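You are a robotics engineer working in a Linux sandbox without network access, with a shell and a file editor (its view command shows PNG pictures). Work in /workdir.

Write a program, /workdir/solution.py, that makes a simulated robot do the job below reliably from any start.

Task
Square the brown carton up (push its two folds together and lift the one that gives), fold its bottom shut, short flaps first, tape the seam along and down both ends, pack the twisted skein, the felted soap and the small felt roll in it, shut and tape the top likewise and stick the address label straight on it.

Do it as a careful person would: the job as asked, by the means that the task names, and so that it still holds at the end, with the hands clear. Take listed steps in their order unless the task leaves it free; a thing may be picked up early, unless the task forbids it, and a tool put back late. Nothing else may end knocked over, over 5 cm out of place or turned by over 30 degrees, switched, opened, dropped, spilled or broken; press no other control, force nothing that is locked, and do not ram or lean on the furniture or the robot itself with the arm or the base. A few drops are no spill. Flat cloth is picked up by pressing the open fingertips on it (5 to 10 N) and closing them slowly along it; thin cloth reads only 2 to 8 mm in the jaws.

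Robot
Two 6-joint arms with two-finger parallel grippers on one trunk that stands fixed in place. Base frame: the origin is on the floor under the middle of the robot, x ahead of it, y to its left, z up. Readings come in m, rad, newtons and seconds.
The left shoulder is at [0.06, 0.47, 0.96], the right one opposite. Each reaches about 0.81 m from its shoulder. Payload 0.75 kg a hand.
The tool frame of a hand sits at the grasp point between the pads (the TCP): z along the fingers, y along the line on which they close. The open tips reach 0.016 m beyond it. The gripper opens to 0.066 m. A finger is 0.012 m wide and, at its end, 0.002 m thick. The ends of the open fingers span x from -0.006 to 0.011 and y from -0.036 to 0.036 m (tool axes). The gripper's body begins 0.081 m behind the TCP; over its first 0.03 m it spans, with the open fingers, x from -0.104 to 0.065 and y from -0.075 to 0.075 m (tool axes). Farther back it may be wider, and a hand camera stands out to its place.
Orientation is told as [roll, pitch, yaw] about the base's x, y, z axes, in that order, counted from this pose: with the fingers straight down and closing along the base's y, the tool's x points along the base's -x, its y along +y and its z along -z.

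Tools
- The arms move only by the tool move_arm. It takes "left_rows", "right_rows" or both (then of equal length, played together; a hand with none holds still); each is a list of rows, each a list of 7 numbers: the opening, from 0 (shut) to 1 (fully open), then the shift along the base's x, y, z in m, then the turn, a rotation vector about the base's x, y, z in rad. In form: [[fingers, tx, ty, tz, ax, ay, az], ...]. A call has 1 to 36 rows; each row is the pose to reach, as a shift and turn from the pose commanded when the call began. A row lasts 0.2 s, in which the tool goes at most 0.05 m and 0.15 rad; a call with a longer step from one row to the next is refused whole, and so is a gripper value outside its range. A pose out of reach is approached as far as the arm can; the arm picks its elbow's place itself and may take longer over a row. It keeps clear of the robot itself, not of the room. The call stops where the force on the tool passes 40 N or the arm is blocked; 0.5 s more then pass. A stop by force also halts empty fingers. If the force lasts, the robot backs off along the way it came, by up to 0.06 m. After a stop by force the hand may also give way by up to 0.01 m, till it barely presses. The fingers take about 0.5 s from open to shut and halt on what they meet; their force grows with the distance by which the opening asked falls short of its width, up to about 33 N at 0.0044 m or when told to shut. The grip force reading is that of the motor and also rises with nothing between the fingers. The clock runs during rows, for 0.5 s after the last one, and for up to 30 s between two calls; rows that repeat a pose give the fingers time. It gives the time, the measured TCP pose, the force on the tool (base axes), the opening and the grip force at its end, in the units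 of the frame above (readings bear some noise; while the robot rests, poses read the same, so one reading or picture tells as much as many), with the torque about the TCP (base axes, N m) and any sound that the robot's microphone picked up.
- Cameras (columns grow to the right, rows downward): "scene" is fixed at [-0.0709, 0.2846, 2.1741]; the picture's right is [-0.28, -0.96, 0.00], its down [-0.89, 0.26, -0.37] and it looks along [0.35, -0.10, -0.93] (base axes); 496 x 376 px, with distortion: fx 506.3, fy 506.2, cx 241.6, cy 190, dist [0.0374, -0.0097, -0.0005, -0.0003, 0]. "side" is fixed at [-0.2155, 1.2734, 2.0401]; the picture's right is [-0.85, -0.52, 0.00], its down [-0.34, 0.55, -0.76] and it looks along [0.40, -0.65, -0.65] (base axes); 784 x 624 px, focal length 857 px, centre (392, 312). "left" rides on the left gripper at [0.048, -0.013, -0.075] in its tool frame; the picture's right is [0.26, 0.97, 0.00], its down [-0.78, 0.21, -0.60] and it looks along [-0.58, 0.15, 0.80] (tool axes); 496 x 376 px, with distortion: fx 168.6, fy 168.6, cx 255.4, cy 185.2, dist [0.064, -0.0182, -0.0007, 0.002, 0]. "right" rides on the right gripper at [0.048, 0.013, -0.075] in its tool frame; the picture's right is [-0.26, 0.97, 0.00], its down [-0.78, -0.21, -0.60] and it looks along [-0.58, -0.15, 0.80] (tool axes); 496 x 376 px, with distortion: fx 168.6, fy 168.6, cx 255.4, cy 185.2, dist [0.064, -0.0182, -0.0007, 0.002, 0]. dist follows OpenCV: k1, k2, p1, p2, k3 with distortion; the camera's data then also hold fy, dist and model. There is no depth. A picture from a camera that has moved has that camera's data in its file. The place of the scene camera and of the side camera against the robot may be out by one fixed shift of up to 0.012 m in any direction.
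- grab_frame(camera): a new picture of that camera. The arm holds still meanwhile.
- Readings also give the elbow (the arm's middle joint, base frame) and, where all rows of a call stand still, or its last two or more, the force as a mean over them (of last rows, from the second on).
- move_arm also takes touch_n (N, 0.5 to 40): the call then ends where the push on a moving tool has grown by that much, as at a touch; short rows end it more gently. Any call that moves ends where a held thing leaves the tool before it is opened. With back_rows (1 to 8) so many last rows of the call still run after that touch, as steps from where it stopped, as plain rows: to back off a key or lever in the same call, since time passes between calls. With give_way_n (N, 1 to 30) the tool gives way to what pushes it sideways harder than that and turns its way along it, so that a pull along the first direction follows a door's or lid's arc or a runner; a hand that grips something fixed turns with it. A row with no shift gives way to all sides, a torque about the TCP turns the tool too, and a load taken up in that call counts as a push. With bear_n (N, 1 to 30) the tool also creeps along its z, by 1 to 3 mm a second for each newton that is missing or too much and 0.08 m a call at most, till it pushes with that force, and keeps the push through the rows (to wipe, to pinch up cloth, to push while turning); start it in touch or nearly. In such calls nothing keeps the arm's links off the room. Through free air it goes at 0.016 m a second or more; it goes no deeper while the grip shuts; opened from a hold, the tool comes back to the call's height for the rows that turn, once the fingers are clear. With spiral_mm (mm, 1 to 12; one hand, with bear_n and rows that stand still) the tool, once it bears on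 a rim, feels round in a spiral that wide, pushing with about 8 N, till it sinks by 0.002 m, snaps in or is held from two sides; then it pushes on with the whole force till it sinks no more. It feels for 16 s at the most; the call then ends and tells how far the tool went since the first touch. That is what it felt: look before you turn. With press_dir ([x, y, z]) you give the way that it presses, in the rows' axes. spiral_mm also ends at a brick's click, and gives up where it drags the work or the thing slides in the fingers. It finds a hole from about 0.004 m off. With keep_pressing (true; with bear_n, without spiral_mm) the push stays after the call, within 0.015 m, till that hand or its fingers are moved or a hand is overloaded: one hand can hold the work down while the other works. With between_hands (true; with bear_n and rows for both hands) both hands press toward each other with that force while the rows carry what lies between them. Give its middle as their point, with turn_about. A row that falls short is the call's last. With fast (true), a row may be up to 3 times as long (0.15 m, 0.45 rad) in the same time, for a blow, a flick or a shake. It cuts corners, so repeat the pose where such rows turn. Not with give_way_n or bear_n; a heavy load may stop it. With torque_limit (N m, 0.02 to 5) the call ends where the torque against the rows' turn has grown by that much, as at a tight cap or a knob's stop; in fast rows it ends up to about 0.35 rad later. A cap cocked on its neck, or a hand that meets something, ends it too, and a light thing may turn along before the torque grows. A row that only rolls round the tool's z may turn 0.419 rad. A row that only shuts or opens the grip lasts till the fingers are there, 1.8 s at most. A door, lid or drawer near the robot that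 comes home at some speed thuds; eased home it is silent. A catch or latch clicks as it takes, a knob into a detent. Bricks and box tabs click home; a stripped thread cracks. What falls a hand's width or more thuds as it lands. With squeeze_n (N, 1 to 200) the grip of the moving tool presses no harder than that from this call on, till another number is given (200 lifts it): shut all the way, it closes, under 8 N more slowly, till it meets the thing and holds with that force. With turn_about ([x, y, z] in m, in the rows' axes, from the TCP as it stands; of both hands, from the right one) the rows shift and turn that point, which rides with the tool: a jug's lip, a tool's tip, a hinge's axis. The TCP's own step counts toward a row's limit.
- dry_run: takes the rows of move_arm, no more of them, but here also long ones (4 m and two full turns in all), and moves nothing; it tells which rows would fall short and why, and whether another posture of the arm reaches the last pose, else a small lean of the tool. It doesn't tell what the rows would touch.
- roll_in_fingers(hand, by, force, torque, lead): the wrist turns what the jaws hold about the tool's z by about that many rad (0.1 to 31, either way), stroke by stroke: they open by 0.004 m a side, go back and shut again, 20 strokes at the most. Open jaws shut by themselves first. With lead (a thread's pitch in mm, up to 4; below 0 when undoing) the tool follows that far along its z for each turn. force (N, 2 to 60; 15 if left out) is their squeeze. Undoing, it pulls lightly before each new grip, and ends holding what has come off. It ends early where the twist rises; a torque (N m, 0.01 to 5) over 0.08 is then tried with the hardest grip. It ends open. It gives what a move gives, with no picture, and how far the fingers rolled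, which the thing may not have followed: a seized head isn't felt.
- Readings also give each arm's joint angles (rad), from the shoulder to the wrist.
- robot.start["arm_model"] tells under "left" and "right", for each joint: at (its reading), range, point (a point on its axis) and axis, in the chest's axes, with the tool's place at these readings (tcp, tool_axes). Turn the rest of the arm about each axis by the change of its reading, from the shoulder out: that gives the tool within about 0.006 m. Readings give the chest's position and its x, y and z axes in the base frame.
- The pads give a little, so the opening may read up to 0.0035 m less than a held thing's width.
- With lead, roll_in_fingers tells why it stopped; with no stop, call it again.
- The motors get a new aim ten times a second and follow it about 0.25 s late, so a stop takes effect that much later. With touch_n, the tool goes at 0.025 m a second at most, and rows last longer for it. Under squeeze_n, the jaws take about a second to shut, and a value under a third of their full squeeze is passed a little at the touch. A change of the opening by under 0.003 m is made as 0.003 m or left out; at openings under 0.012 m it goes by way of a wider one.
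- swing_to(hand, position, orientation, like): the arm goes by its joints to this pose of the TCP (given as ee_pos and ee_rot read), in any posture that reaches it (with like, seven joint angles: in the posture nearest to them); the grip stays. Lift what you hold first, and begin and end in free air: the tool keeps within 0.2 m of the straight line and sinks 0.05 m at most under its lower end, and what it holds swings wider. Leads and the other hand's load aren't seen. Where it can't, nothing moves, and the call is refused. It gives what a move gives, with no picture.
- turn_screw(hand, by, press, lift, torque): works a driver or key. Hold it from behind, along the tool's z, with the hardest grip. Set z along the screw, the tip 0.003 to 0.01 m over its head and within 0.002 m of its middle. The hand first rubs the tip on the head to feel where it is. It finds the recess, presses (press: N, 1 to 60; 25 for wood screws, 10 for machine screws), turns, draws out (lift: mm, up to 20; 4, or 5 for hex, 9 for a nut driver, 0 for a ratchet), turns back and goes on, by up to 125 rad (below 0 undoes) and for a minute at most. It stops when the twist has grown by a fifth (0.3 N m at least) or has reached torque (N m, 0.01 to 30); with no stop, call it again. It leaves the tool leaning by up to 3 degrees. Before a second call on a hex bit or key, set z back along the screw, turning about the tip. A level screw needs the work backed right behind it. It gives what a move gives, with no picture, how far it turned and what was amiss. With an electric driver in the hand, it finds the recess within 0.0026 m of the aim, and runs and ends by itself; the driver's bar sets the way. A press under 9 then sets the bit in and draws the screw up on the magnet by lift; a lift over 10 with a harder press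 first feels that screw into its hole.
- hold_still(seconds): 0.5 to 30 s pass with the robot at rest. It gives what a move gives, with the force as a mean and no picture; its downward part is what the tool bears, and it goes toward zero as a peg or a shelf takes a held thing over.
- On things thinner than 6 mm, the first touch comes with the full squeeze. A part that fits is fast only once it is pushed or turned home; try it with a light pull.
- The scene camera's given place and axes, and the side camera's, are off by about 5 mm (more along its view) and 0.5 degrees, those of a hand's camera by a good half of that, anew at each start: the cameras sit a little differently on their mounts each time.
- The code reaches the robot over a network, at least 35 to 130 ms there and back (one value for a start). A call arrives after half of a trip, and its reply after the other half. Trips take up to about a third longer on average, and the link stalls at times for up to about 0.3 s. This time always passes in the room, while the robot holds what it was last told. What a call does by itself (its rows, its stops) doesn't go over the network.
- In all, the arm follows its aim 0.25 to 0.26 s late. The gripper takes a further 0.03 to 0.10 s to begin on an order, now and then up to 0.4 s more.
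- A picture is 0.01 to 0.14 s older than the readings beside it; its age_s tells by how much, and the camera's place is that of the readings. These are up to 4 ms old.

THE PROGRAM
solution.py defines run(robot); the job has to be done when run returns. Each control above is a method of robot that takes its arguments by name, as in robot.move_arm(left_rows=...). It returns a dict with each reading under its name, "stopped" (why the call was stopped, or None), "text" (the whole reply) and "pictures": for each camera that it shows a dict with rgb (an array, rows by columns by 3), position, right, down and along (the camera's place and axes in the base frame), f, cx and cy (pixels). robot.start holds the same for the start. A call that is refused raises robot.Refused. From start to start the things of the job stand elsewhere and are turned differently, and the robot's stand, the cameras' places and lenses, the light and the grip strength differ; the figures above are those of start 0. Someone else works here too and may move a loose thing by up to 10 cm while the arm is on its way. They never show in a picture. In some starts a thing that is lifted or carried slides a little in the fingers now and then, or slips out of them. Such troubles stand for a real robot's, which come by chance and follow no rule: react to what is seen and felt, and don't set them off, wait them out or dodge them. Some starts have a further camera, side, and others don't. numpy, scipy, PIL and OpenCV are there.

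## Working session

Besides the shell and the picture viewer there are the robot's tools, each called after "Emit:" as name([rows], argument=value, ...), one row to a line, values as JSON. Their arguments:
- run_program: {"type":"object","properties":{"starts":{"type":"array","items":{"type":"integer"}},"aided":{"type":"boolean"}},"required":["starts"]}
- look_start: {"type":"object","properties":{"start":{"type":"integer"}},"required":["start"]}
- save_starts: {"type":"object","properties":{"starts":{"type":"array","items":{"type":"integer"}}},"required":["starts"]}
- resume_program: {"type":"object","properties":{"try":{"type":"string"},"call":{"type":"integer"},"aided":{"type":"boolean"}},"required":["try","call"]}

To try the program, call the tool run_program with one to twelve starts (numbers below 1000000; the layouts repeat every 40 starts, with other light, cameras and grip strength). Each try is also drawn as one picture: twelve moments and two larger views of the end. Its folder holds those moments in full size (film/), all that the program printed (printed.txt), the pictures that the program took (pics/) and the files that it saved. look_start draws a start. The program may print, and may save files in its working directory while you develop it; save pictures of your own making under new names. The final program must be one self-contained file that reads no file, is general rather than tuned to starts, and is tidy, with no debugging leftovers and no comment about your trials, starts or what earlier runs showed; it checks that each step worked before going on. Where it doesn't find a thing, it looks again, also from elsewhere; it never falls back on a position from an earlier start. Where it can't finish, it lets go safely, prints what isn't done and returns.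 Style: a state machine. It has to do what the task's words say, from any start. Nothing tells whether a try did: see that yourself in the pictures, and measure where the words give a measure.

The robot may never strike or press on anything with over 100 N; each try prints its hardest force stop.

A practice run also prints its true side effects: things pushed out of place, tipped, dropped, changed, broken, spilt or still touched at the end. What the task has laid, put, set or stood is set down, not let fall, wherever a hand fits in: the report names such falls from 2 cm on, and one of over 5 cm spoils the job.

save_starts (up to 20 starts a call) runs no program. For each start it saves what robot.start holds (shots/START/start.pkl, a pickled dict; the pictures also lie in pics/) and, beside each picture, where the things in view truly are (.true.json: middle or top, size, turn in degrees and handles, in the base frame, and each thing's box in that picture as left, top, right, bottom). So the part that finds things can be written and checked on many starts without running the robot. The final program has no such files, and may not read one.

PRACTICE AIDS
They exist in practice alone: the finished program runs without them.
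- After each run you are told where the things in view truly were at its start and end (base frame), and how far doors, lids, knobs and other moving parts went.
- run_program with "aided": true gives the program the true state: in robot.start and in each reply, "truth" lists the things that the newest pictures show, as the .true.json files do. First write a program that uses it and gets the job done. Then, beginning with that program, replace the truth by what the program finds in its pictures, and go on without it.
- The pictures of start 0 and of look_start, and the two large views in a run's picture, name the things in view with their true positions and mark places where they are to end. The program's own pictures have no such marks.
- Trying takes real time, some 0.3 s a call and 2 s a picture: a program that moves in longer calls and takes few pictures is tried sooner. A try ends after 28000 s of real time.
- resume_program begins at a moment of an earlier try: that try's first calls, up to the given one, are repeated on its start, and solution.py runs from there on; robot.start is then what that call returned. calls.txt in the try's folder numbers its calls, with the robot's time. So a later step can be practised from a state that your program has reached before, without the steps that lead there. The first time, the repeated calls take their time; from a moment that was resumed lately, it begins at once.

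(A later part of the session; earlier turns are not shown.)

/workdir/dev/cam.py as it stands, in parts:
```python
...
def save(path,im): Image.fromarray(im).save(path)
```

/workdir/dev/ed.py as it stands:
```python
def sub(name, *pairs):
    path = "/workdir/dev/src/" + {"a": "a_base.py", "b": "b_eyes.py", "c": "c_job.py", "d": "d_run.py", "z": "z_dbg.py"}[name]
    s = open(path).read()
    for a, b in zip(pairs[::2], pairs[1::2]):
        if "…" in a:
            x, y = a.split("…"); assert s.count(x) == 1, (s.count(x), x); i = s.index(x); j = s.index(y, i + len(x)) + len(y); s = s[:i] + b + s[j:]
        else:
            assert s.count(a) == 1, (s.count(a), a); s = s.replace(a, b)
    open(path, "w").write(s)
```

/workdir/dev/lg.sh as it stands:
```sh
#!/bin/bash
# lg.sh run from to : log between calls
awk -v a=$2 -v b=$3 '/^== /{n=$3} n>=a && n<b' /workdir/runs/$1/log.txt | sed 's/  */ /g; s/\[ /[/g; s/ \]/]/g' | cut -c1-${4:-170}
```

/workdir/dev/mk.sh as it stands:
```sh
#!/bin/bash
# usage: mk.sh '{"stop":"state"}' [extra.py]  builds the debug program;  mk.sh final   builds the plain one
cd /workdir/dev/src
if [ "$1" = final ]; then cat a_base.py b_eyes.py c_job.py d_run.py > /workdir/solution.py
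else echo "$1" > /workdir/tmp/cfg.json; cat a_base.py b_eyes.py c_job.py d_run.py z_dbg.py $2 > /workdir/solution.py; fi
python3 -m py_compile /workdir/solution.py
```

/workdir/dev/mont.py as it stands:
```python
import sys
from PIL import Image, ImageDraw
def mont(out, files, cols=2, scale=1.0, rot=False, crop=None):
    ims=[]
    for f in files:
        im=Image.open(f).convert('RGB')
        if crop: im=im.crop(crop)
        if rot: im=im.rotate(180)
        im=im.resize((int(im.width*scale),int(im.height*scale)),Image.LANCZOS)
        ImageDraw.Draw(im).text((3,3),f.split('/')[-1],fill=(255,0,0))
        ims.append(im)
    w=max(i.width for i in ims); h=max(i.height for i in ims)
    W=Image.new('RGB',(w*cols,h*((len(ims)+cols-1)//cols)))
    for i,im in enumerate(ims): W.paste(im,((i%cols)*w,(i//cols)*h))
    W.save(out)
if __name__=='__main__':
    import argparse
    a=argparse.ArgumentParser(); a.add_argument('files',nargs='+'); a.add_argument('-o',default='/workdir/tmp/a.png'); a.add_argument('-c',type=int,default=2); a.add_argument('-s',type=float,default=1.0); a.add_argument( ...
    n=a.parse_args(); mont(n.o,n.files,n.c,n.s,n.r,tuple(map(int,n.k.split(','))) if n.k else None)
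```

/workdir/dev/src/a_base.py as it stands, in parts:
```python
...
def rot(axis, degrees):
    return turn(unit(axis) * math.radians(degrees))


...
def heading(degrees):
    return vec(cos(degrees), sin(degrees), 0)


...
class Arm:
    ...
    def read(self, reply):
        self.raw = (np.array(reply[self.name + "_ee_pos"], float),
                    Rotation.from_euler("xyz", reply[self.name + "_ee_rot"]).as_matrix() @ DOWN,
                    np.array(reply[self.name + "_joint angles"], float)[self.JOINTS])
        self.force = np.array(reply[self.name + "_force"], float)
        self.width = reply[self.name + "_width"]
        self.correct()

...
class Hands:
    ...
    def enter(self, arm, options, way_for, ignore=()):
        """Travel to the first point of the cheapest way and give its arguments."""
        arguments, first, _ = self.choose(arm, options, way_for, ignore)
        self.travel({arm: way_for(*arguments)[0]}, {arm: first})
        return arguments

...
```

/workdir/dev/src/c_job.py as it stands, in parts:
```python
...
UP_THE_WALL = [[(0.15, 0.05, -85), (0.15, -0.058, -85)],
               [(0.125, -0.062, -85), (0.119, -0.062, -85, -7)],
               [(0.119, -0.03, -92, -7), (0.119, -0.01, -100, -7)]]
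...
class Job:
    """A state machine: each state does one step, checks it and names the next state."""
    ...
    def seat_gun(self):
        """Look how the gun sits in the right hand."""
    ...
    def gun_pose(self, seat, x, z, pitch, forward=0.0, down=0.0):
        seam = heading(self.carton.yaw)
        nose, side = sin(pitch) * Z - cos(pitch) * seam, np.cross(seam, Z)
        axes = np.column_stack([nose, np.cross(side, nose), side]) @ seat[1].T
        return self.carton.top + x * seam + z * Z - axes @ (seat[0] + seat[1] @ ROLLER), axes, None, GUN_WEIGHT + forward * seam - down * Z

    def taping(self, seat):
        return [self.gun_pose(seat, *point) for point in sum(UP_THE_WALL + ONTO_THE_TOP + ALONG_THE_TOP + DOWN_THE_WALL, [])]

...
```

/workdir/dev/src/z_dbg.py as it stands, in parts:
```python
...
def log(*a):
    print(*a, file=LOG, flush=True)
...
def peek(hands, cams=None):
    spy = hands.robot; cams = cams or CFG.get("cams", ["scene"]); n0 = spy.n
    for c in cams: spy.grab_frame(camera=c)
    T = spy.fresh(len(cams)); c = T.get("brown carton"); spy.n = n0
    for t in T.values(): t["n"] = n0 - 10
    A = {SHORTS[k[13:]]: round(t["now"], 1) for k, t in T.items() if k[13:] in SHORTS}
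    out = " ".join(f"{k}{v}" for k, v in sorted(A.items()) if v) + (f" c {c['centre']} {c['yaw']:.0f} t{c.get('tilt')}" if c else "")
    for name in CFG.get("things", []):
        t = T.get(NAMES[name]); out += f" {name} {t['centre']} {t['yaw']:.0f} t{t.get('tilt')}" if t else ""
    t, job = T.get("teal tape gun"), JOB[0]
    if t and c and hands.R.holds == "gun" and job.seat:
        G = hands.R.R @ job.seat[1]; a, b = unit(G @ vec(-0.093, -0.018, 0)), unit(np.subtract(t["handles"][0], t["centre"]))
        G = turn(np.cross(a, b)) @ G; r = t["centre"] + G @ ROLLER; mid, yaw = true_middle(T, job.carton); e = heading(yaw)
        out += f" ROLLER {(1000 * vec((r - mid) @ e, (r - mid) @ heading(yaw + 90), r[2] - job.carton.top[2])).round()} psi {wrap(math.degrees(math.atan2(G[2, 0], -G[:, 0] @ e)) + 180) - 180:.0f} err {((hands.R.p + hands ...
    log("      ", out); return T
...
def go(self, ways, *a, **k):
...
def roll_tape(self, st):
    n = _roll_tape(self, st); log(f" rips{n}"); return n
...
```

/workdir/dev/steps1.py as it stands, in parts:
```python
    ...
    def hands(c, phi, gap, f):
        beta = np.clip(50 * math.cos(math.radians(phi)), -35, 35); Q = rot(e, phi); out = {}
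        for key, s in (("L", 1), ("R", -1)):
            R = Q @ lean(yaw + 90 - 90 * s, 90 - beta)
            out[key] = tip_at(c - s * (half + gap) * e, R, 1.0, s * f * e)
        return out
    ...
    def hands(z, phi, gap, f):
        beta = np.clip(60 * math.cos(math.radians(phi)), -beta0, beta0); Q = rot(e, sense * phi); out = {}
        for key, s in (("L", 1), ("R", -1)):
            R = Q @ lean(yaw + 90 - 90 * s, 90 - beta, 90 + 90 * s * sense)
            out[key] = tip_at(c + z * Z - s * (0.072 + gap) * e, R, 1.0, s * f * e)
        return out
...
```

```bash
cd /workdir; grep -e ROLLER -e heard runs/101_start6/log.txt | sed 's/.* c \[/c [/; s/  */ /g' | cut -c1-150; cat dev/gunlib.py | head -30; ls runs/101_start6/pics | head -30 | tr '\n' ' '; ls runs/101_start6/film | tr '\n' ' '
```

```text
c [0.371, -0.068, 0.86] -29 t90 ROLLER [155. -7. 41.] psi -84 err [-2. 7. 3.] boxerr [1. 0.] -1
c [0.371, -0.068, 0.86] -29 t90 ROLLER [156. -4. -60.] psi -85 err [-3. 7. 4.] boxerr [1. 0.] -1
c [0.371, -0.068, 0.86] -29 t90 ROLLER [128. -5. -73.] psi -84 err [-1. 5. 3.] boxerr [1. 0.] -1
c [0.371, -0.068, 0.86] -29 t90 ROLLER [122. -2. -74.] psi -88 err [-5. 8. 4.] boxerr [1. 0.] -1
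c [0.371, -0.068, 0.86] -29 t90 ROLLER [122. 1. -42.] psi -95 err [-7. 2. 2.] boxerr [1. 0.] -1
c [0.371, -0.068, 0.86] -29 t90 ROLLER [122. 0. -19.] psi -103 err [-7. 4. 2.] boxerr [1. 0.] -1
c [0.371, -0.068, 0.86] -29 t90 ROLLER [117. 6. 3.] psi -110 err [-10. 3. 2.] boxerr [1. 0.] -1
c [0.371, -0.068, 0.86] -29 t90 ROLLER [98. 7. 10.] psi -112 err [-5. -0. 3.] boxerr [1. 0.] -1
 heard rip
c [0.371, -0.068, 0.86] -29 t90 ROLLER [101. 0. 11.] psi -115 err [-6. 2. 2.] boxerr [1. 0.] -1
 heard rip
c [0.371, -0.068, 0.86] -29 t90 ROLLER [86. -4. 11.] psi -117 err [-7. 5. 2.] boxerr [1. 0.] -1
 heard rip
c [0.371, -0.068, 0.86] -29 t90 ROLLER [46. -4. 10.] psi -111 err [-5. 6. 2.] boxerr [1. 0.] -1
 heard rip
c [0.372, -0.066, 0.861] -29 t90 ROLLER [20. -5. 10.] psi -111 err [-6. 6. 2.] boxerr [-0. -2.] -1
 heard rip, rip
c [0.372, -0.066, 0.861] -29 t90 ROLLER [-8. -6. 10.] psi -117 err [-7. 7. 1.] boxerr [-0. -2.] -1
 heard rip, rip
c [0.372, -0.066, 0.861] -29 t90 ROLLER [-40. -1. 10.] psi -126 err [-8. 4. 1.] boxerr [-0. -2.] -1
 heard rip
c [0.372, -0.066, 0.861] -29 t90 ROLLER [-61. -3. 9.] psi -136 err [-7. 6. 1.] boxerr [-0. -2.] -1
 heard rip
c [0.372, -0.066, 0.861] -29 t90 ROLLER [-86. 1. 10.] psi -147 err [-10. 4. -1.] boxerr [-0. -2.] -1
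 heard rip
c [0.372, -0.066, 0.861] -29 t90 ROLLER [-126. 1. -3.] psi -146 err [-9. 6. -0.] boxerr [-0. -2.] -1
c [0.372, -0.066, 0.861] -29 t90 ROLLER [-127. 3. -9.] psi -145 err [-9. 2. 2.] boxerr [-0. -2.] -1
c [0.372, -0.066, 0.861] -29 t90 ROLLER [-119. -4. -10.] psi -145 err [-6. 8. -0.] boxerr [-0. -2.] -1
 heard rip
c [0.372, -0.066, 0.861] -29 t90 ROLLER [-121. -2. -26.] psi -140 err [1. 2. 8.] boxerr [-0. -2.] -1
c [0.372, -0.066, 0.861] -29 t90 ROLLER [-120. -1. -39.] psi -139 err [1. 3. 9.] boxerr [-0. -2.] -1
 heard rip
c [0.373, -0.067, 0.861] -29 t90 ROLLER [-122. -11. -64.] psi -138 err [ 8. 11. 9.] boxerr [-1. -1.] -1
 heard snap
ROLLER = vec(0.1415, -0.0505, 0)
HANDLE = vec(-0.093, -0.018, 0)
def align(a, b):
    c = np.cross(unit(a), unit(b))
    return turn(c / max(norm(c), 1e-9) * math.atan2(norm(c), unit(a) @ unit(b)))
class Held:
    def __init__(self, b, g, yaw):
        self.b = b; G = rot(Z, yaw)
        self.R = b.R.R.T @ G; self.p = b.R.R.T @ (g + G @ ROLLER - b.R.p)
    def now(self):
        a = self.b.R
        return a.p + a.R @ self.p, a.R @ self.R
    def fix(self, apply=True, tag=""):
        self.b.look("side"); t = self.b.truth.get("teal tape gun")
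        if not t:
            self.b.look("left"); t = self.b.truth.get("teal tape gun")
        a = self.b.R; r, G = self.now()
        c, h = np.array(t["centre"]), np.array(t["handles"][0])
        G2 = align(G @ HANDLE, h - c) @ G; r2 = c + G2 @ ROLLER
        box = ""
        if "brown carton" in self.b.truth:
            cc, ya, _ = frame(self.b, False); s = heading(ya); fl = [round(v["now"]) for k, v in sorted(self.b.truth.items()) if k.endswith(("back bottom flap", "front bottom flap"))]
            box = f"s,n,z {(1000 * vec((r2 - cc) @ s, (r2 - cc) @ heading(ya + 90), r2[2] - 0.9145)).round(0)} psi {wrap(math.degrees(math.atan2(G2[2, 0], G2[:, 0] @ s)) + 180) - 180:.0f} box {cc[:2].round(3)} {ya} {fl}"
        print(f"   {tag} {box} off {(G.T @ (r2 - r) * 1000).round(0)} F {a.force.round(0)}")
        if apply:
            self.R, self.p = a.R.T @ G2, a.R.T @ (r2 - a.p)
    def at(self, point, s, psi):
        u = math.cos(math.radians(psi)) * s + math.sin(math.radians(psi)) * Z; w = np.cross(Z, s)
        R = np.column_stack([u, np.cross(w, u), w]) @ self.R.T
        return point - R @ self.p, R
203_right.json 203_right.png 206_right.json 206_right.png 208_scene.json 208_scene.png 209_right.json 209_right.png 211_scene.json 211_scene.png 212_right.json 212_right.png 213_right.json 213_right.png 215_scene.json 215_scene.png 216_right.json 216_right.png 218_scene.json 218_scene.png 219_right.json 219_right.png 220_right.json 220_right.png 222_scene.json 222_scene.png 223_right.json 223_right.png 225_scene.json 225_scene.png 00_0s.png 01_52s.png 02_76s.png 03_126s.png 04_209s.png 05_265s.png 06_335s.png 07_342s.png 08_362s.png 09_375s.png 10_378s.png 11_386s.png 
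```

```bash
cd /workdir; cat > tmp/e.py <<'E'
exec(open('dev/ed.py').read())
sub("z", ''' boxerr {((job.carton.middle - mid) * 1000).round()[:2]} {job.carton.yaw - yaw:.0f}"''', ''' axis {np.degrees(G[:, 2] @ e):.1f} {np.degrees(G[2, 2]):.1f}"''')
E
python3 tmp/e.py; cat > dev/src/x1.py <<'E'
def tape(self):
    R, left = self.R, heading(self.carton.yaw + 90)
    self.hands.enter(R, [(0.0,)], lambda: self.taping(self.seat), ["carton", "hand"])
    self.roll_tape(UP_THE_WALL[:1])
    def pose(x, z, f, dy, yaw, pitch):
        p, A, _, push = self.gun_pose(self.seat, x, z, pitch, -f); r = p + A @ self.roller + dy * left; A = rot(Z, yaw) @ A
        return r - A @ self.roller, A, None, push
    for z, trials in ((-0.046, [(7, dy, 0, -88) for dy in (0, -0.004, 0.004, -0.008, 0.008, -0.012, 0.012)]), (-0.026, [(7, 0, y, -88) for y in (0, -3, 3, -6, 6)]),
                      (-0.008, [(7, 0, 0, -88), (13, 0, 0, -88), (3, 0, 0, -88), (7, 0, 0, -100), (7, 0, 0, -72)])):
        for f, *t in trials:
            self.hands.heard = ""; self.seat_gun()
            self.go({R: [pose(0.135, z - 0.003, 0, *t), pose(0.123, z - 0.003, 0, *t), pose(0.119, z - 0.003, f, *t), pose(0.119, z + 0.005, f, *t)]}, step=0.007)
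            log("TRIAL", z, f, t, self.hands.heard); peek(self.hands)
            self.go({R: pose(0.135, z, 0, *t)}, step=0.01)
            if self.hands.heard: break
    return "done"
Job.tape = tape
E
dev/mk.sh '{"cams":["scene","right"]}' x1.py
```

```text
(no output)
```

Emit:
resume_program(try="100_start6", call=173, aided=true)

```text
start 6: the program ran to its end; ended at 528 s after 178 calls; force stops 0; side effects: order back bottom is still touched; order front bottom is still touched; order gun is still touched; picture: runs/102_start6/film.png
truly, at the start (base frame, m): brown carton middle [0.515, 0.11, 0.742], turned -90.0 degrees; twisted skein middle [0.471, 0.307, 0.758], turned 158.0 degrees; brown carton inside top [0.47, 0.11, 0.813], turned -90.0 degrees; felted soap middle [0.503, 0.471, 0.756], turned 102.0 degrees; small felt roll middle [0.379, 0.472, 0.759], turned -114.0 degrees; address label middle [0.545, -0.41, 0.815], turned -90.0 degrees; brown carton back bottom flap middle [0.429, -0.03, 0.751], turned to 0.0 degrees (shut 90.0, open 0.0); brown carton right bottom flap middle [0.433, -0.065, 0.744], turned to -0.0 degrees (shut 90.0, open 0.0); brown carton left bottom flap middle [0.433, 0.145, 0.748], turned to 0.0 degrees (shut 90.0, open 0.0); brown carton front bottom flap middle [0.429, 0.11, 0.742], turned to 0.0 degrees (shut 90.0, open 0.0); brown carton left wall middle [0.515, 0.145, 0.748], turned to 2.0 degrees (shut 90.0, open 0.0); brown carton back wall middle [0.515, -0.03, 0.751], turned to 178.0 degrees (shut 90.0, open 0.0); leaflet middle [0.734, 0.32, 0.887], turned -90.0 degrees; brown carton right wall middle [0.515, -0.065, 0.744], turned to 2.0 degrees (shut 90.0, open 0.0); brown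 carton left top flap middle [0.597, 0.145, 0.748], turned to 0.0 degrees (shut 90.0, open 0.0); brown carton front top flap middle [0.601, 0.11, 0.742], turned to 0.0 degrees (shut 90.0, open 0.0)
truly, at the end (base frame, m): brown carton middle [0.375, -0.064, 0.861], turned -26.0 degrees; twisted skein middle [0.471, 0.307, 0.758], turned 158.0 degrees; brown carton inside top [0.406, 0.001, 0.906], turned -26.0 degrees; felted soap middle [0.503, 0.471, 0.756], turned 102.0 degrees; small felt roll middle [0.379, 0.472, 0.759], turned -114.0 degrees; address label middle [0.545, -0.41, 0.815], turned -90.0 degrees; brown carton left bottom flap middle [0.344, 0.029, 0.908], turned to 90.0 degrees (shut 90.0, open 0.0); brown carton left wall middle [0.313, 0.046, 0.861], turned to 87.3 degrees (shut 90.0, open 0.0); brown carton front bottom flap middle [0.39, -0.032, 0.912], turned to 90.3 degrees (shut 90.0, open 0.0); teal tape gun middle [0.584, -0.089, 1.042], turned -139.0 degrees; brown carton back bottom flap middle [0.428, 0.031, 0.912], turned to 90.3 degrees (shut 90.0, open 0.0); brown carton back wall middle [0.443, 0.063, 0.861], turned to 92.7 degrees (shut 90.0, open 0.0); brown carton left top flap middle [0.313, 0.047, 0.779], turned to -1.2 degrees (shut 90.0, open 0.0); brown carton right bottom flap middle [0.474, -0.03, 0.906], turned to 94.0 degrees (shut 90.0, open 0.0); brown carton front top flap middle [0.377, -0.059, 0.775], turned to 7.8 degrees (shut 90.0, open 0.0); brown carton back top flap middle [0.443, 0.063, 0.775], turned to 0.3 degrees (shut 90.0, open 0.0)
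truly, parts that move: brown carton back bottom flap turns from 90 (shut) to 0 (open) degrees: 0 at the start, 0 to 90.3 on the way, 90.3 at the end; brown carton right bottom flap turns from 90 (shut) to 0 (open) degrees: -0 at the start, -0 to 94.1 on the way, 94 at the end; brown carton left bottom flap turns from 90 (shut) to 0 (open) degrees: 0 at the start, 0 to 90 on the way, 90 at the end; brown carton front bottom flap turns from 90 (shut) to 0 (open) degrees: 0 at the start, 0 to 90.3 on the way, 90.3 at the end; brown carton left wall turns from 90 (shut) to 0 (open) degrees: 2 at the start, 2 to 88 on the way, 87.3 at the end; brown carton back wall turns from 90 (shut) to 0 (open) degrees: 178 at the start, 92 to 178 on the way, 92.7 at the end; brown carton right wall turns from 90 (shut) to 0 (open) degrees: 2 at the start, 2 to 87.5 on the way, 87.2 at the end; brown carton left top flap turns from 90 (shut) to 0 (open) degrees: 0 at the start, -1.2 to 0 on the way, -1.2 at the end
resumed 101_start6/state173.key tape 0.001
tape: the tape gun is not in the hand
  FIT 236 bot 0.406 0.001 -27 sh-2 q0.72 -3,0,-0@90/94 -2,2,-0@86/90 -1,3,-0@90/90 -3,2,-0@90/90
tape@173 recover@216 inspect@225 left@229 take_gun@240 right_gun@247 tape@252 -> done
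```

```bash
cd /workdir; grep -e ROLLER -e TRIAL runs/102_start6/log.txt | sed 's/.* c \[/c [/; s/  */ /g; s/t90 ROLLER//' | paste - - | cut -c1-170
```

```text
TRIAL -0.046 7 [0, 0, -88] 	c [0.371, -0.068, 0.86] -29  [122. -2. -54.] psi -91 err [-6. 7. 3.] axis 2.4 1.4
TRIAL -0.046 7 [-0.004, 0, -88] 	c [0.371, -0.068, 0.86] -29  [123. 1. -54.] psi -91 err [-9. 1. 2.] axis 2.7 -0.8
TRIAL -0.046 7 [0.004, 0, -88] 	c [0.371, -0.067, 0.86] -29  [122. 0. -53.] psi -91 err [-3. 6. 2.] axis 2.4 1.6
TRIAL -0.046 7 [-0.008, 0, -88] 	c [0.371, -0.067, 0.86] -29  [123. -11. -61.] psi -91 err [-5. 7. 10.] axis 2.7 1.4
TRIAL -0.046 7 [0.008, 0, -88] 	c [0.372, -0.067, 0.86] -29  [123. 8. -56.] psi -92 err [-8. 5. 5.] axis 2.8 0.6
TRIAL -0.046 7 [-0.012, 0, -88] 	c [0.372, -0.067, 0.86] -29  [121. -11. -54.] psi -91 err [-6. 3. 4.] axis 2.3 0.2
TRIAL -0.046 7 [0.012, 0, -88] 	c [0.372, -0.067, 0.86] -29  [122. 18. -54.] psi -91 err [-11. -0. 3.] axis 3.0 -1.3
TRIAL -0.026 7 [0, 0, -88] 	c [0.372, -0.067, 0.86] -29  [121. 6. -33.] psi -91 err [-10. -1. 3.] axis 2.9 -1.3
TRIAL -0.026 7 [0, -3, -88] 	c [0.372, -0.067, 0.86] -29  [121. 1. -36.] psi -91 err [-7. 3. 4.] axis -0.3 0.3
TRIAL -0.026 7 [0, 3, -88] 	c [0.372, -0.067, 0.86] -29  [124. 5. -35.] psi -92 err [-12. 1. 4.] axis 5.8 -0.9
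TRIAL -0.026 7 [0, -6, -88] 	c [0.372, -0.067, 0.86] -29  [123. 4. -35.] psi -92 err [-11. 2. 5.] axis -3.0 -1.0
TRIAL -0.026 7 [0, 6, -88] 	c [0.372, -0.067, 0.86] -29  [124. 1. -36.] psi -92 err [-8. 5. 4.] axis 8.4 0.5
TRIAL -0.008 7 [0, 0, -88] 	c [0.372, -0.067, 0.86] -29  [124. 1. -22.] psi -92 err [-9. 5. 10.] axis 2.4 0.3
TRIAL -0.046 7 [0, 0, -88] 	c [0.374, -0.064, 0.861] -26  [125. 6. -54.] psi -91 err [-9. 1. 3.] axis 4.6 -0.3
TRIAL -0.046 7 [-0.004, 0, -88] 	c [0.375, -0.064, 0.861] -26  [124. 2. -54.] psi -91 err [-8. 1. 3.] axis 4.4 -0.3
TRIAL -0.046 7 [0.004, 0, -88] 	c [0.375, -0.064, 0.861] -26  [124. 9. -55.] psi -91 err [-8. 1. 3.] axis 4.6 -0.3
TRIAL -0.046 7 [-0.008, 0, -88] 	c [0.375, -0.064, 0.861] -26  [123. -8. -55.] psi -91 err [-4. 5. 3.] axis 4.3 1.3
TRIAL -0.046 7 [0.008, 0, -88] 	c [0.375, -0.064, 0.861] -26  [124. 14. -55.] psi -91 err [-7. 1. 4.] axis 4.5 -0.3
TRIAL -0.046 7 [-0.012, 0, -88] 	c [0.375, -0.064, 0.861] -26  [123. -10. -55.] psi -91 err [-4. 5. 3.] axis 4.4 1.3
TRIAL -0.046 7 [0.012, 0, -88] 	c [0.375, -0.064, 0.861] -26  [125. 17. -55.] psi -91 err [-8. 2. 2.] axis 4.7 -0.2
TRIAL -0.026 7 [0, 0, -88] 	c [0.375, -0.064, 0.861] -26  [125. 6. -33.] psi -91 err [-7. 2. 3.] axis 4.6 -0.3
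TRIAL -0.026 7 [0, -3, -88] 	c [0.375, -0.064, 0.861] -26  [122. 5. -34.] psi -91 err [-6. 1. 3.] axis 1.5 -0.1
TRIAL -0.026 7 [0, 3, -88] 	c [0.375, -0.064, 0.861] -26  [124. 6. -33.] psi -91 err [-7. 1. 2.] axis 7.4 -0.2
TRIAL -0.026 7 [0, -6, -88] 	c [0.375, -0.064, 0.861] -26  [123. 7. -37.] psi -92 err [-9. 2. 7.] axis -1.1 -0.4
TRIAL -0.026 7 [0, 6, -88] 	c [0.375, -0.064, 0.861] -26  [126. 5. -34.] psi -92 err [-8. 3. 4.] axis 10.7 0.3
TRIAL -0.008 7 [0, 0, -88] 	c [0.375, -0.064, 0.861] -26  [124. 1. -17.] psi -91 err [-5. 6. 4.] axis 3.9 1.8
TRIAL -0.008 13 [0, 0, -88] rip	c [0.375, -0.064, 0.861] -26  [124. 3. -18.] psi -98 err [-20. 21. 5.] axis 6.3 4.0
```

```bash
cd /workdir; grep "held" runs/102_start6/log.txt | awk '{printf "%s %s; ", $2, $NF}'; F=$(ls runs/102_start6/pics/*right.png | tail -3); python3 dev/mont.py -r -c 2 $(echo $F | cut -d' ' -f1,3); python3 - <<'E'
from PIL import Image
import glob
a=Image.open('/workdir/tmp/a.png'); f=Image.open('/workdir/runs/102_start6/film.png'); print(f.size,a.size)
b=f.crop((0,int(f.size[1]*0.58),f.size[0],f.size[1])); b=b.resize((1200,int(1200*b.size[1]/b.size[0])))
o=Image.new('RGB',(1200,a.size[1]+b.size[1])); o.paste(a,(0,0)); o.paste(b,(0,a.size[1])); o.save('/workdir/tmp/a.png')
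E
```

```text
32 q0.77; 32 q0.77; 29 q0.78; 32 q0.77; 32 q0.78; 31 q0.77; 31 q0.77; 29 q0.77; 29 q0.77; 31 q0.77; 29 q0.76; 29 q0.77; 31 q0.77; 31 q0.77; 21 q0.52; 54 q0.82; 55 q0.81; 25 q0.76; 25 q0.76; 25 q0.74; 25 q0.76; 25 q0.77; 26 q0.77; 25 q0.77; 26 q0.77; 25 q0.76; 25 q0.76; 25 q0.77; 25 q0.76; 25 q0.76; 25 q0.75; 26 q0.76; 26 q0.76; (1280, 1000) (992, 376)
```

View /workdir/tmp/a.png

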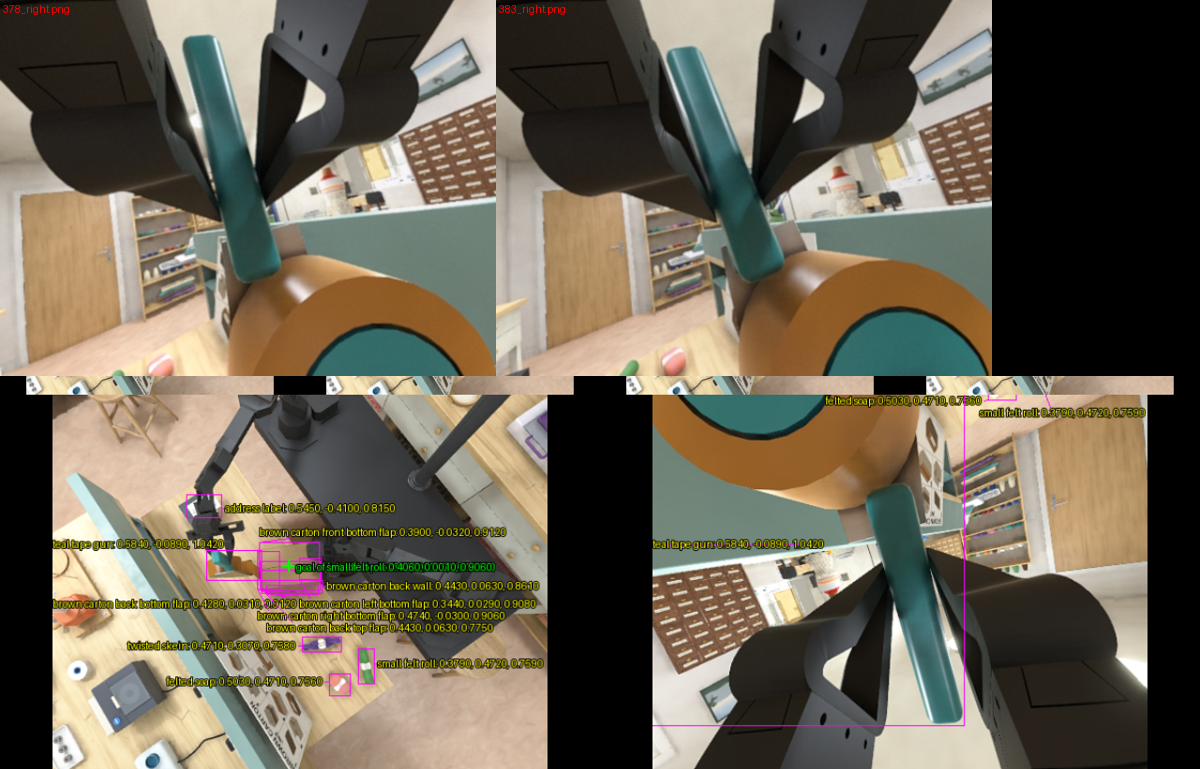

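```bash
cd /workdir; cat > dev/src/x1.py <<'E'
def tape(self):
    R, left = self.R, heading(self.carton.yaw + 90); seam = heading(self.carton.yaw)
    self.hands.enter(R, [(0.0,)], lambda: self.taping(self.seat), ["carton", "hand"])
    def P(*a): return self.gun_pose(self.seat, *a)
    def rec(*a):
        r = self.hands.robot.last; log("TRIAL", *a, self.hands.heard, "F", (R.force @ rot(Z, self.carton.yaw)).round(), "T", (np.array(r["right_wrist_torque"]) @ rot(Z, self.carton.yaw)).round(2), R.width); peek(self.hands)
    for z, pitch in ((-0.05, -55), (-0.028, -70)):
        self.go({R: P(0.15, z, pitch)})
        for f in (3, 5, 7, 9, 11, 13):
            self.hands.heard = ""
            self.go({R: [P(0.135, z - 0.003, pitch), P(0.123, z - 0.003, pitch), P(0.119, z - 0.003, pitch, -f), P(0.119, z + 0.004, pitch, -f)]}, step=0.007)
            rec(z, pitch, f)
            self.go({R: P(0.135, z, pitch)}, step=0.01)
            if self.hands.heard: break
    self.go({R: [P(0.15, 0.05, -90), P(0.08, 0.04, -105)]})
    for x, d in ((0.08, 0.004), (0.04, 0.0)):
        for f in (2, 3.5, 5, 6.5, 8, 10):
            self.hands.heard = ""
            self.go({R: [P(x + d, 0.025, -105), P(x + d, 0.012, -105), P(x + d, 0.012, -105, 0, f), P(x - d, 0.012, -105, 0, f)]}, step=0.007)
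            rec("top", x, f)
            self.go({R: P(x, 0.025, -105)}, step=0.01)
            if self.hands.heard: break
    return "done"
Job.tape = tape
E
dev/mk.sh '{"cams":["scene","right"]}' x1.py
```

```text
(no output)
```

Emit:
resume_program(try="100_start6", call=173, aided=true)

```text
start 6: the program ran to its end; ended at 459 s after 92 calls; force stops 3, the hardest at 40 N; side effects: order back bottom is still touched; order front bottom is still touched; order gun is still touched; picture: runs/103_start6/film.png
truly, at the start (base frame, m): brown carton middle [0.515, 0.11, 0.742], turned -90.0 degrees; twisted skein middle [0.471, 0.307, 0.758], turned 158.0 degrees; brown carton inside top [0.47, 0.11, 0.813], turned -90.0 degrees; felted soap middle [0.503, 0.471, 0.756], turned 102.0 degrees; small felt roll middle [0.379, 0.472, 0.759], turned -114.0 degrees; address label middle [0.545, -0.41, 0.815], turned -90.0 degrees; brown carton back bottom flap middle [0.429, -0.03, 0.751], turned to 0.0 degrees (shut 90.0, open 0.0); brown carton right bottom flap middle [0.433, -0.065, 0.744], turned to -0.0 degrees (shut 90.0, open 0.0); brown carton left bottom flap middle [0.433, 0.145, 0.748], turned to 0.0 degrees (shut 90.0, open 0.0); brown carton front bottom flap middle [0.429, 0.11, 0.742], turned to 0.0 degrees (shut 90.0, open 0.0); brown carton left wall middle [0.515, 0.145, 0.748], turned to 2.0 degrees (shut 90.0, open 0.0); brown carton back wall middle [0.515, -0.03, 0.751], turned to 178.0 degrees (shut 90.0, open 0.0); leaflet middle [0.734, 0.32, 0.887], turned -90.0 degrees; brown carton right wall middle [0.515, -0.065, 0.744], turned to 2.0 degrees (shut 90.0, open 0.0); brown carton left top flap middle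 [0.597, 0.145, 0.748], turned to 0.0 degrees (shut 90.0, open 0.0); brown carton front top flap middle [0.601, 0.11, 0.742], turned to 0.0 degrees (shut 90.0, open 0.0)
truly, at the end (base frame, m): brown carton middle [0.359, -0.081, 0.861], turned -39.0 degrees; twisted skein middle [0.471, 0.307, 0.758], turned 158.0 degrees; brown carton inside top [0.404, -0.026, 0.906], turned -39.0 degrees; felted soap middle [0.503, 0.471, 0.756], turned 102.0 degrees; small felt roll middle [0.379, 0.472, 0.759], turned -114.0 degrees; address label middle [0.545, -0.41, 0.815], turned -90.0 degrees; brown carton left bottom flap middle [0.349, 0.018, 0.908], turned to 90.0 degrees (shut 90.0, open 0.0); brown carton left wall middle [0.322, 0.041, 0.861], turned to 88.6 degrees (shut 90.0, open 0.0); teal tape gun middle [0.448, -0.064, 1.083], turned -38.0 degrees; brown carton front bottom flap middle [0.381, -0.054, 0.912], turned to 90.4 degrees (shut 90.0, open 0.0); brown carton back bottom flap middle [0.429, 0.001, 0.912], turned to 90.3 degrees (shut 90.0, open 0.0); brown carton back wall middle [0.452, 0.028, 0.861], turned to 91.3 degrees (shut 90.0, open 0.0); brown carton left top flap middle [0.323, 0.041, 0.779], turned to 1.2 degrees (shut 90.0, open 0.0); brown carton front top flap middle [0.361, -0.079, 0.775], turned to 5.3 degrees (shut 90.0, open 0.0); brown carton back top flap middle [0.451, 0.028, 0.775], turned to 1.5 degrees (shut 90.0, open 0.0); brown carton right wall middle [0.488, -0.094, 0.861], turned to 88.6 degrees (shut 90.0, open 0.0)
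truly, parts that move: brown carton back bottom flap turns from 90 (shut) to 0 (open) degrees: 0 at the start, 0 to 90.4 on the way, 90.3 at the end; brown carton right bottom flap turns from 90 (shut) to 0 (open) degrees: -0 at the start, -0 to 94.1 on the way, 93.7 at the end; brown carton left bottom flap turns from 90 (shut) to 0 (open) degrees: 0 at the start, 0 to 90.1 on the way, 90 at the end; brown carton front bottom flap turns from 90 (shut) to 0 (open) degrees: 0 at the start, 0 to 90.4 on the way, 90.4 at the end; brown carton left wall turns from 90 (shut) to 0 (open) degrees: 2 at the start, 2 to 88.6 on the way, 88.6 at the end; brown carton back wall turns from 90 (shut) to 0 (open) degrees: 178 at the start, 91.3 to 178 on the way, 91.3 at the end; brown carton right wall turns from 90 (shut) to 0 (open) degrees: 2 at the start, 2 to 88.6 on the way, 88.6 at the end; brown carton left top flap turns from 90 (shut) to 0 (open) degrees: 0 at the start, -5.3 to 2.5 on the way, 1.2 at the end
resumed 102_start6/state173.key tape 0.000
  STOP 176 in row 5 (right hand): the force on the tool passed its limit at 40 N (the reading
tape: stopped in row 5 (right hand): the force on the tool passed its limit at 40 N (the readings are from after the stop); the commanded pose is now the measured one
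  STOP 177 in row 4 (right hand): the force on the tool passed its limit at 40 N (the reading
recover: stopped in row 4 (right hand): the force on the tool passed its limit at 40 N (the readings are from after the stop); the commanded pose is now the measured one
  STOP 178 in row 4 (right hand): the force on the tool passed its limit at 40 N (the reading
recover: stopped in row 4 (right hand): the force on the tool passed its limit at 40 N (the readings are from after the stop); the commanded pose is now the measured one
tape@173 recover@176 recover@177 recover@178 inspect@190 left@194 take_gun@201 right_gun@208 tape@213 -> done
```

```bash
cd /workdir; grep -e ROLLER -e TRIAL runs/103_start6/log.txt | sed 's/.*ROLLER//; s/  */ /g; s/axis.*//' | paste - - | cut -c1-170; dev/lg.sh 100_start5 491 519 150 | tail -22
```

```text
TRIAL -0.05 -55 3 F [ 2. 3. -9.] T [ 0.07 -0.43 -0.16] 0.0217	 [121. -2. -62.] psi -57 err [-5. 0. 4.] 
TRIAL -0.05 -55 5 F [ 4. 1. -8.] T [-0. -0.52 -0.19] 0.0217	 [122. -3. -65.] psi -59 err [-7. 1. 5.] 
TRIAL -0.05 -55 7 F [ 6. 2. -8.] T [-0.02 -0.68 -0.02] 0.0217	 [121. -2. -68.] psi -60 err [-8. 1. 7.] 
TRIAL -0.05 -55 9 F [ 6. 1. -9.] T [ 0.1 -0.84 -0.27] 0.0219	 [122. -1. -72.] psi -62 err [-11. 4. 9.] 
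TRIAL -0.05 -55 11 F [ 7. 2. -10.] T [ 0.13 -1.02 -0.32] 0.0226	 [122. -0. -79.] psi -65 err [-16. 7. 15.] 
TRIAL -0.05 -55 13 F [ 6. 4. -9.] T [ 0.13 -0.95 -0.3 ] 0.0236	 [122. -3. -88.] psi -68 err [-21. 15. 24.] 
TRIAL -0.028 -70 3 F [ 3. 2. -8.] T [ 0.05 -0.26 -0.17] 0.0217	 [122. 0. -43.] psi -73 err [-8. 2. 10.] 
TRIAL -0.028 -70 5 F [ 4. 4. -8.] T [ 0.03 -0.45 -0.2 ] 0.0217	 [120. -3. -42.] psi -74 err [-8. 2. 8.] 
TRIAL -0.028 -70 7 F [ 5. 3. -8.] T [ 0.12 -0.65 -0.19] 0.0217	 [120. -3. -44.] psi -74 err [-8. 3. 10.] 
TRIAL -0.028 -70 9 rip F [ 5. 2. -8.] T [ 0.05 -0.75 -0.13] 0.0221	 [121. -2. -48.] psi -77 err [-12. 5. 12.] 
TRIAL top 0.08 2 snap, rip F [1. 4. 4.] T [ 0.29 -0.07 0.12] 0.0217	 [90. 2. 12.] psi -106 err [-8. 5. 6.] 
TRIAL top 0.04 2 rip F [-1. 0. 6.] T [-0.35 0.12 -0.14] 0.0217	 [48. 3. 12.] psi -105 err [-9. 7. 6.] 
 [508 911s steady:1690] l [0.42 0.083 0.84] e[-2 1 -5] r1 F[1 2 14] w0.0
 held 37 roller [0.153 0.033 0.117] q0.79
 [510 915s roll_tape:1676] r [0.332 0.092 1.035] e[7 -1 -2] r2 F[-1 -8 3] w0.0217
 heard rip
 held 37 roller [0.152 0.034 0.116] q0.77
 [512 919s roll_tape:1676] r [0.235 0.142 1.003] e[5 -1 -6] r3 F[1 -8 1] w0.0217
 heard rip, rip, rip
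 held 38 roller [0.152 0.033 0.117] q0.79
 [514 923s roll_tape:1676] r [0.158 0.186 0.967] e[3 3 0] r2 F[-1 2 -1] w0.0217
 heard rip, rip
 rips6
 held 38 roller [0.151 0.033 0.12] q0.79
 [516 926s roll_tape:1676] r [0.174 0.176 0.949] e[8 -1 1] r4 F[-4 2 -1] w0.022
 heard rip
 held 39 roller [0.148 0.041 0.121] q0.79
 [518 928s roll_tape:1676] r [0.174 0.175 0.925] e[7 -2 1] r5 F[-3 -7 -1] w0.0223
 heard rip, snap, rip
 rips3
 STOP 519 in row 4 (right hand): the force on the tool passed its limit at 40 N (the reading
 TROUBLE stopped in row 4 (right hand): the force on the tool passed its limit at 40 N (the readings are from after the stop); the commanded pose is n
 [519 929s tape:1706] r [0.178 0.168 0.892] e[0 0 0] r0 F[-1 4 -4] w0.0217
 ^ raised in tape:1706
```

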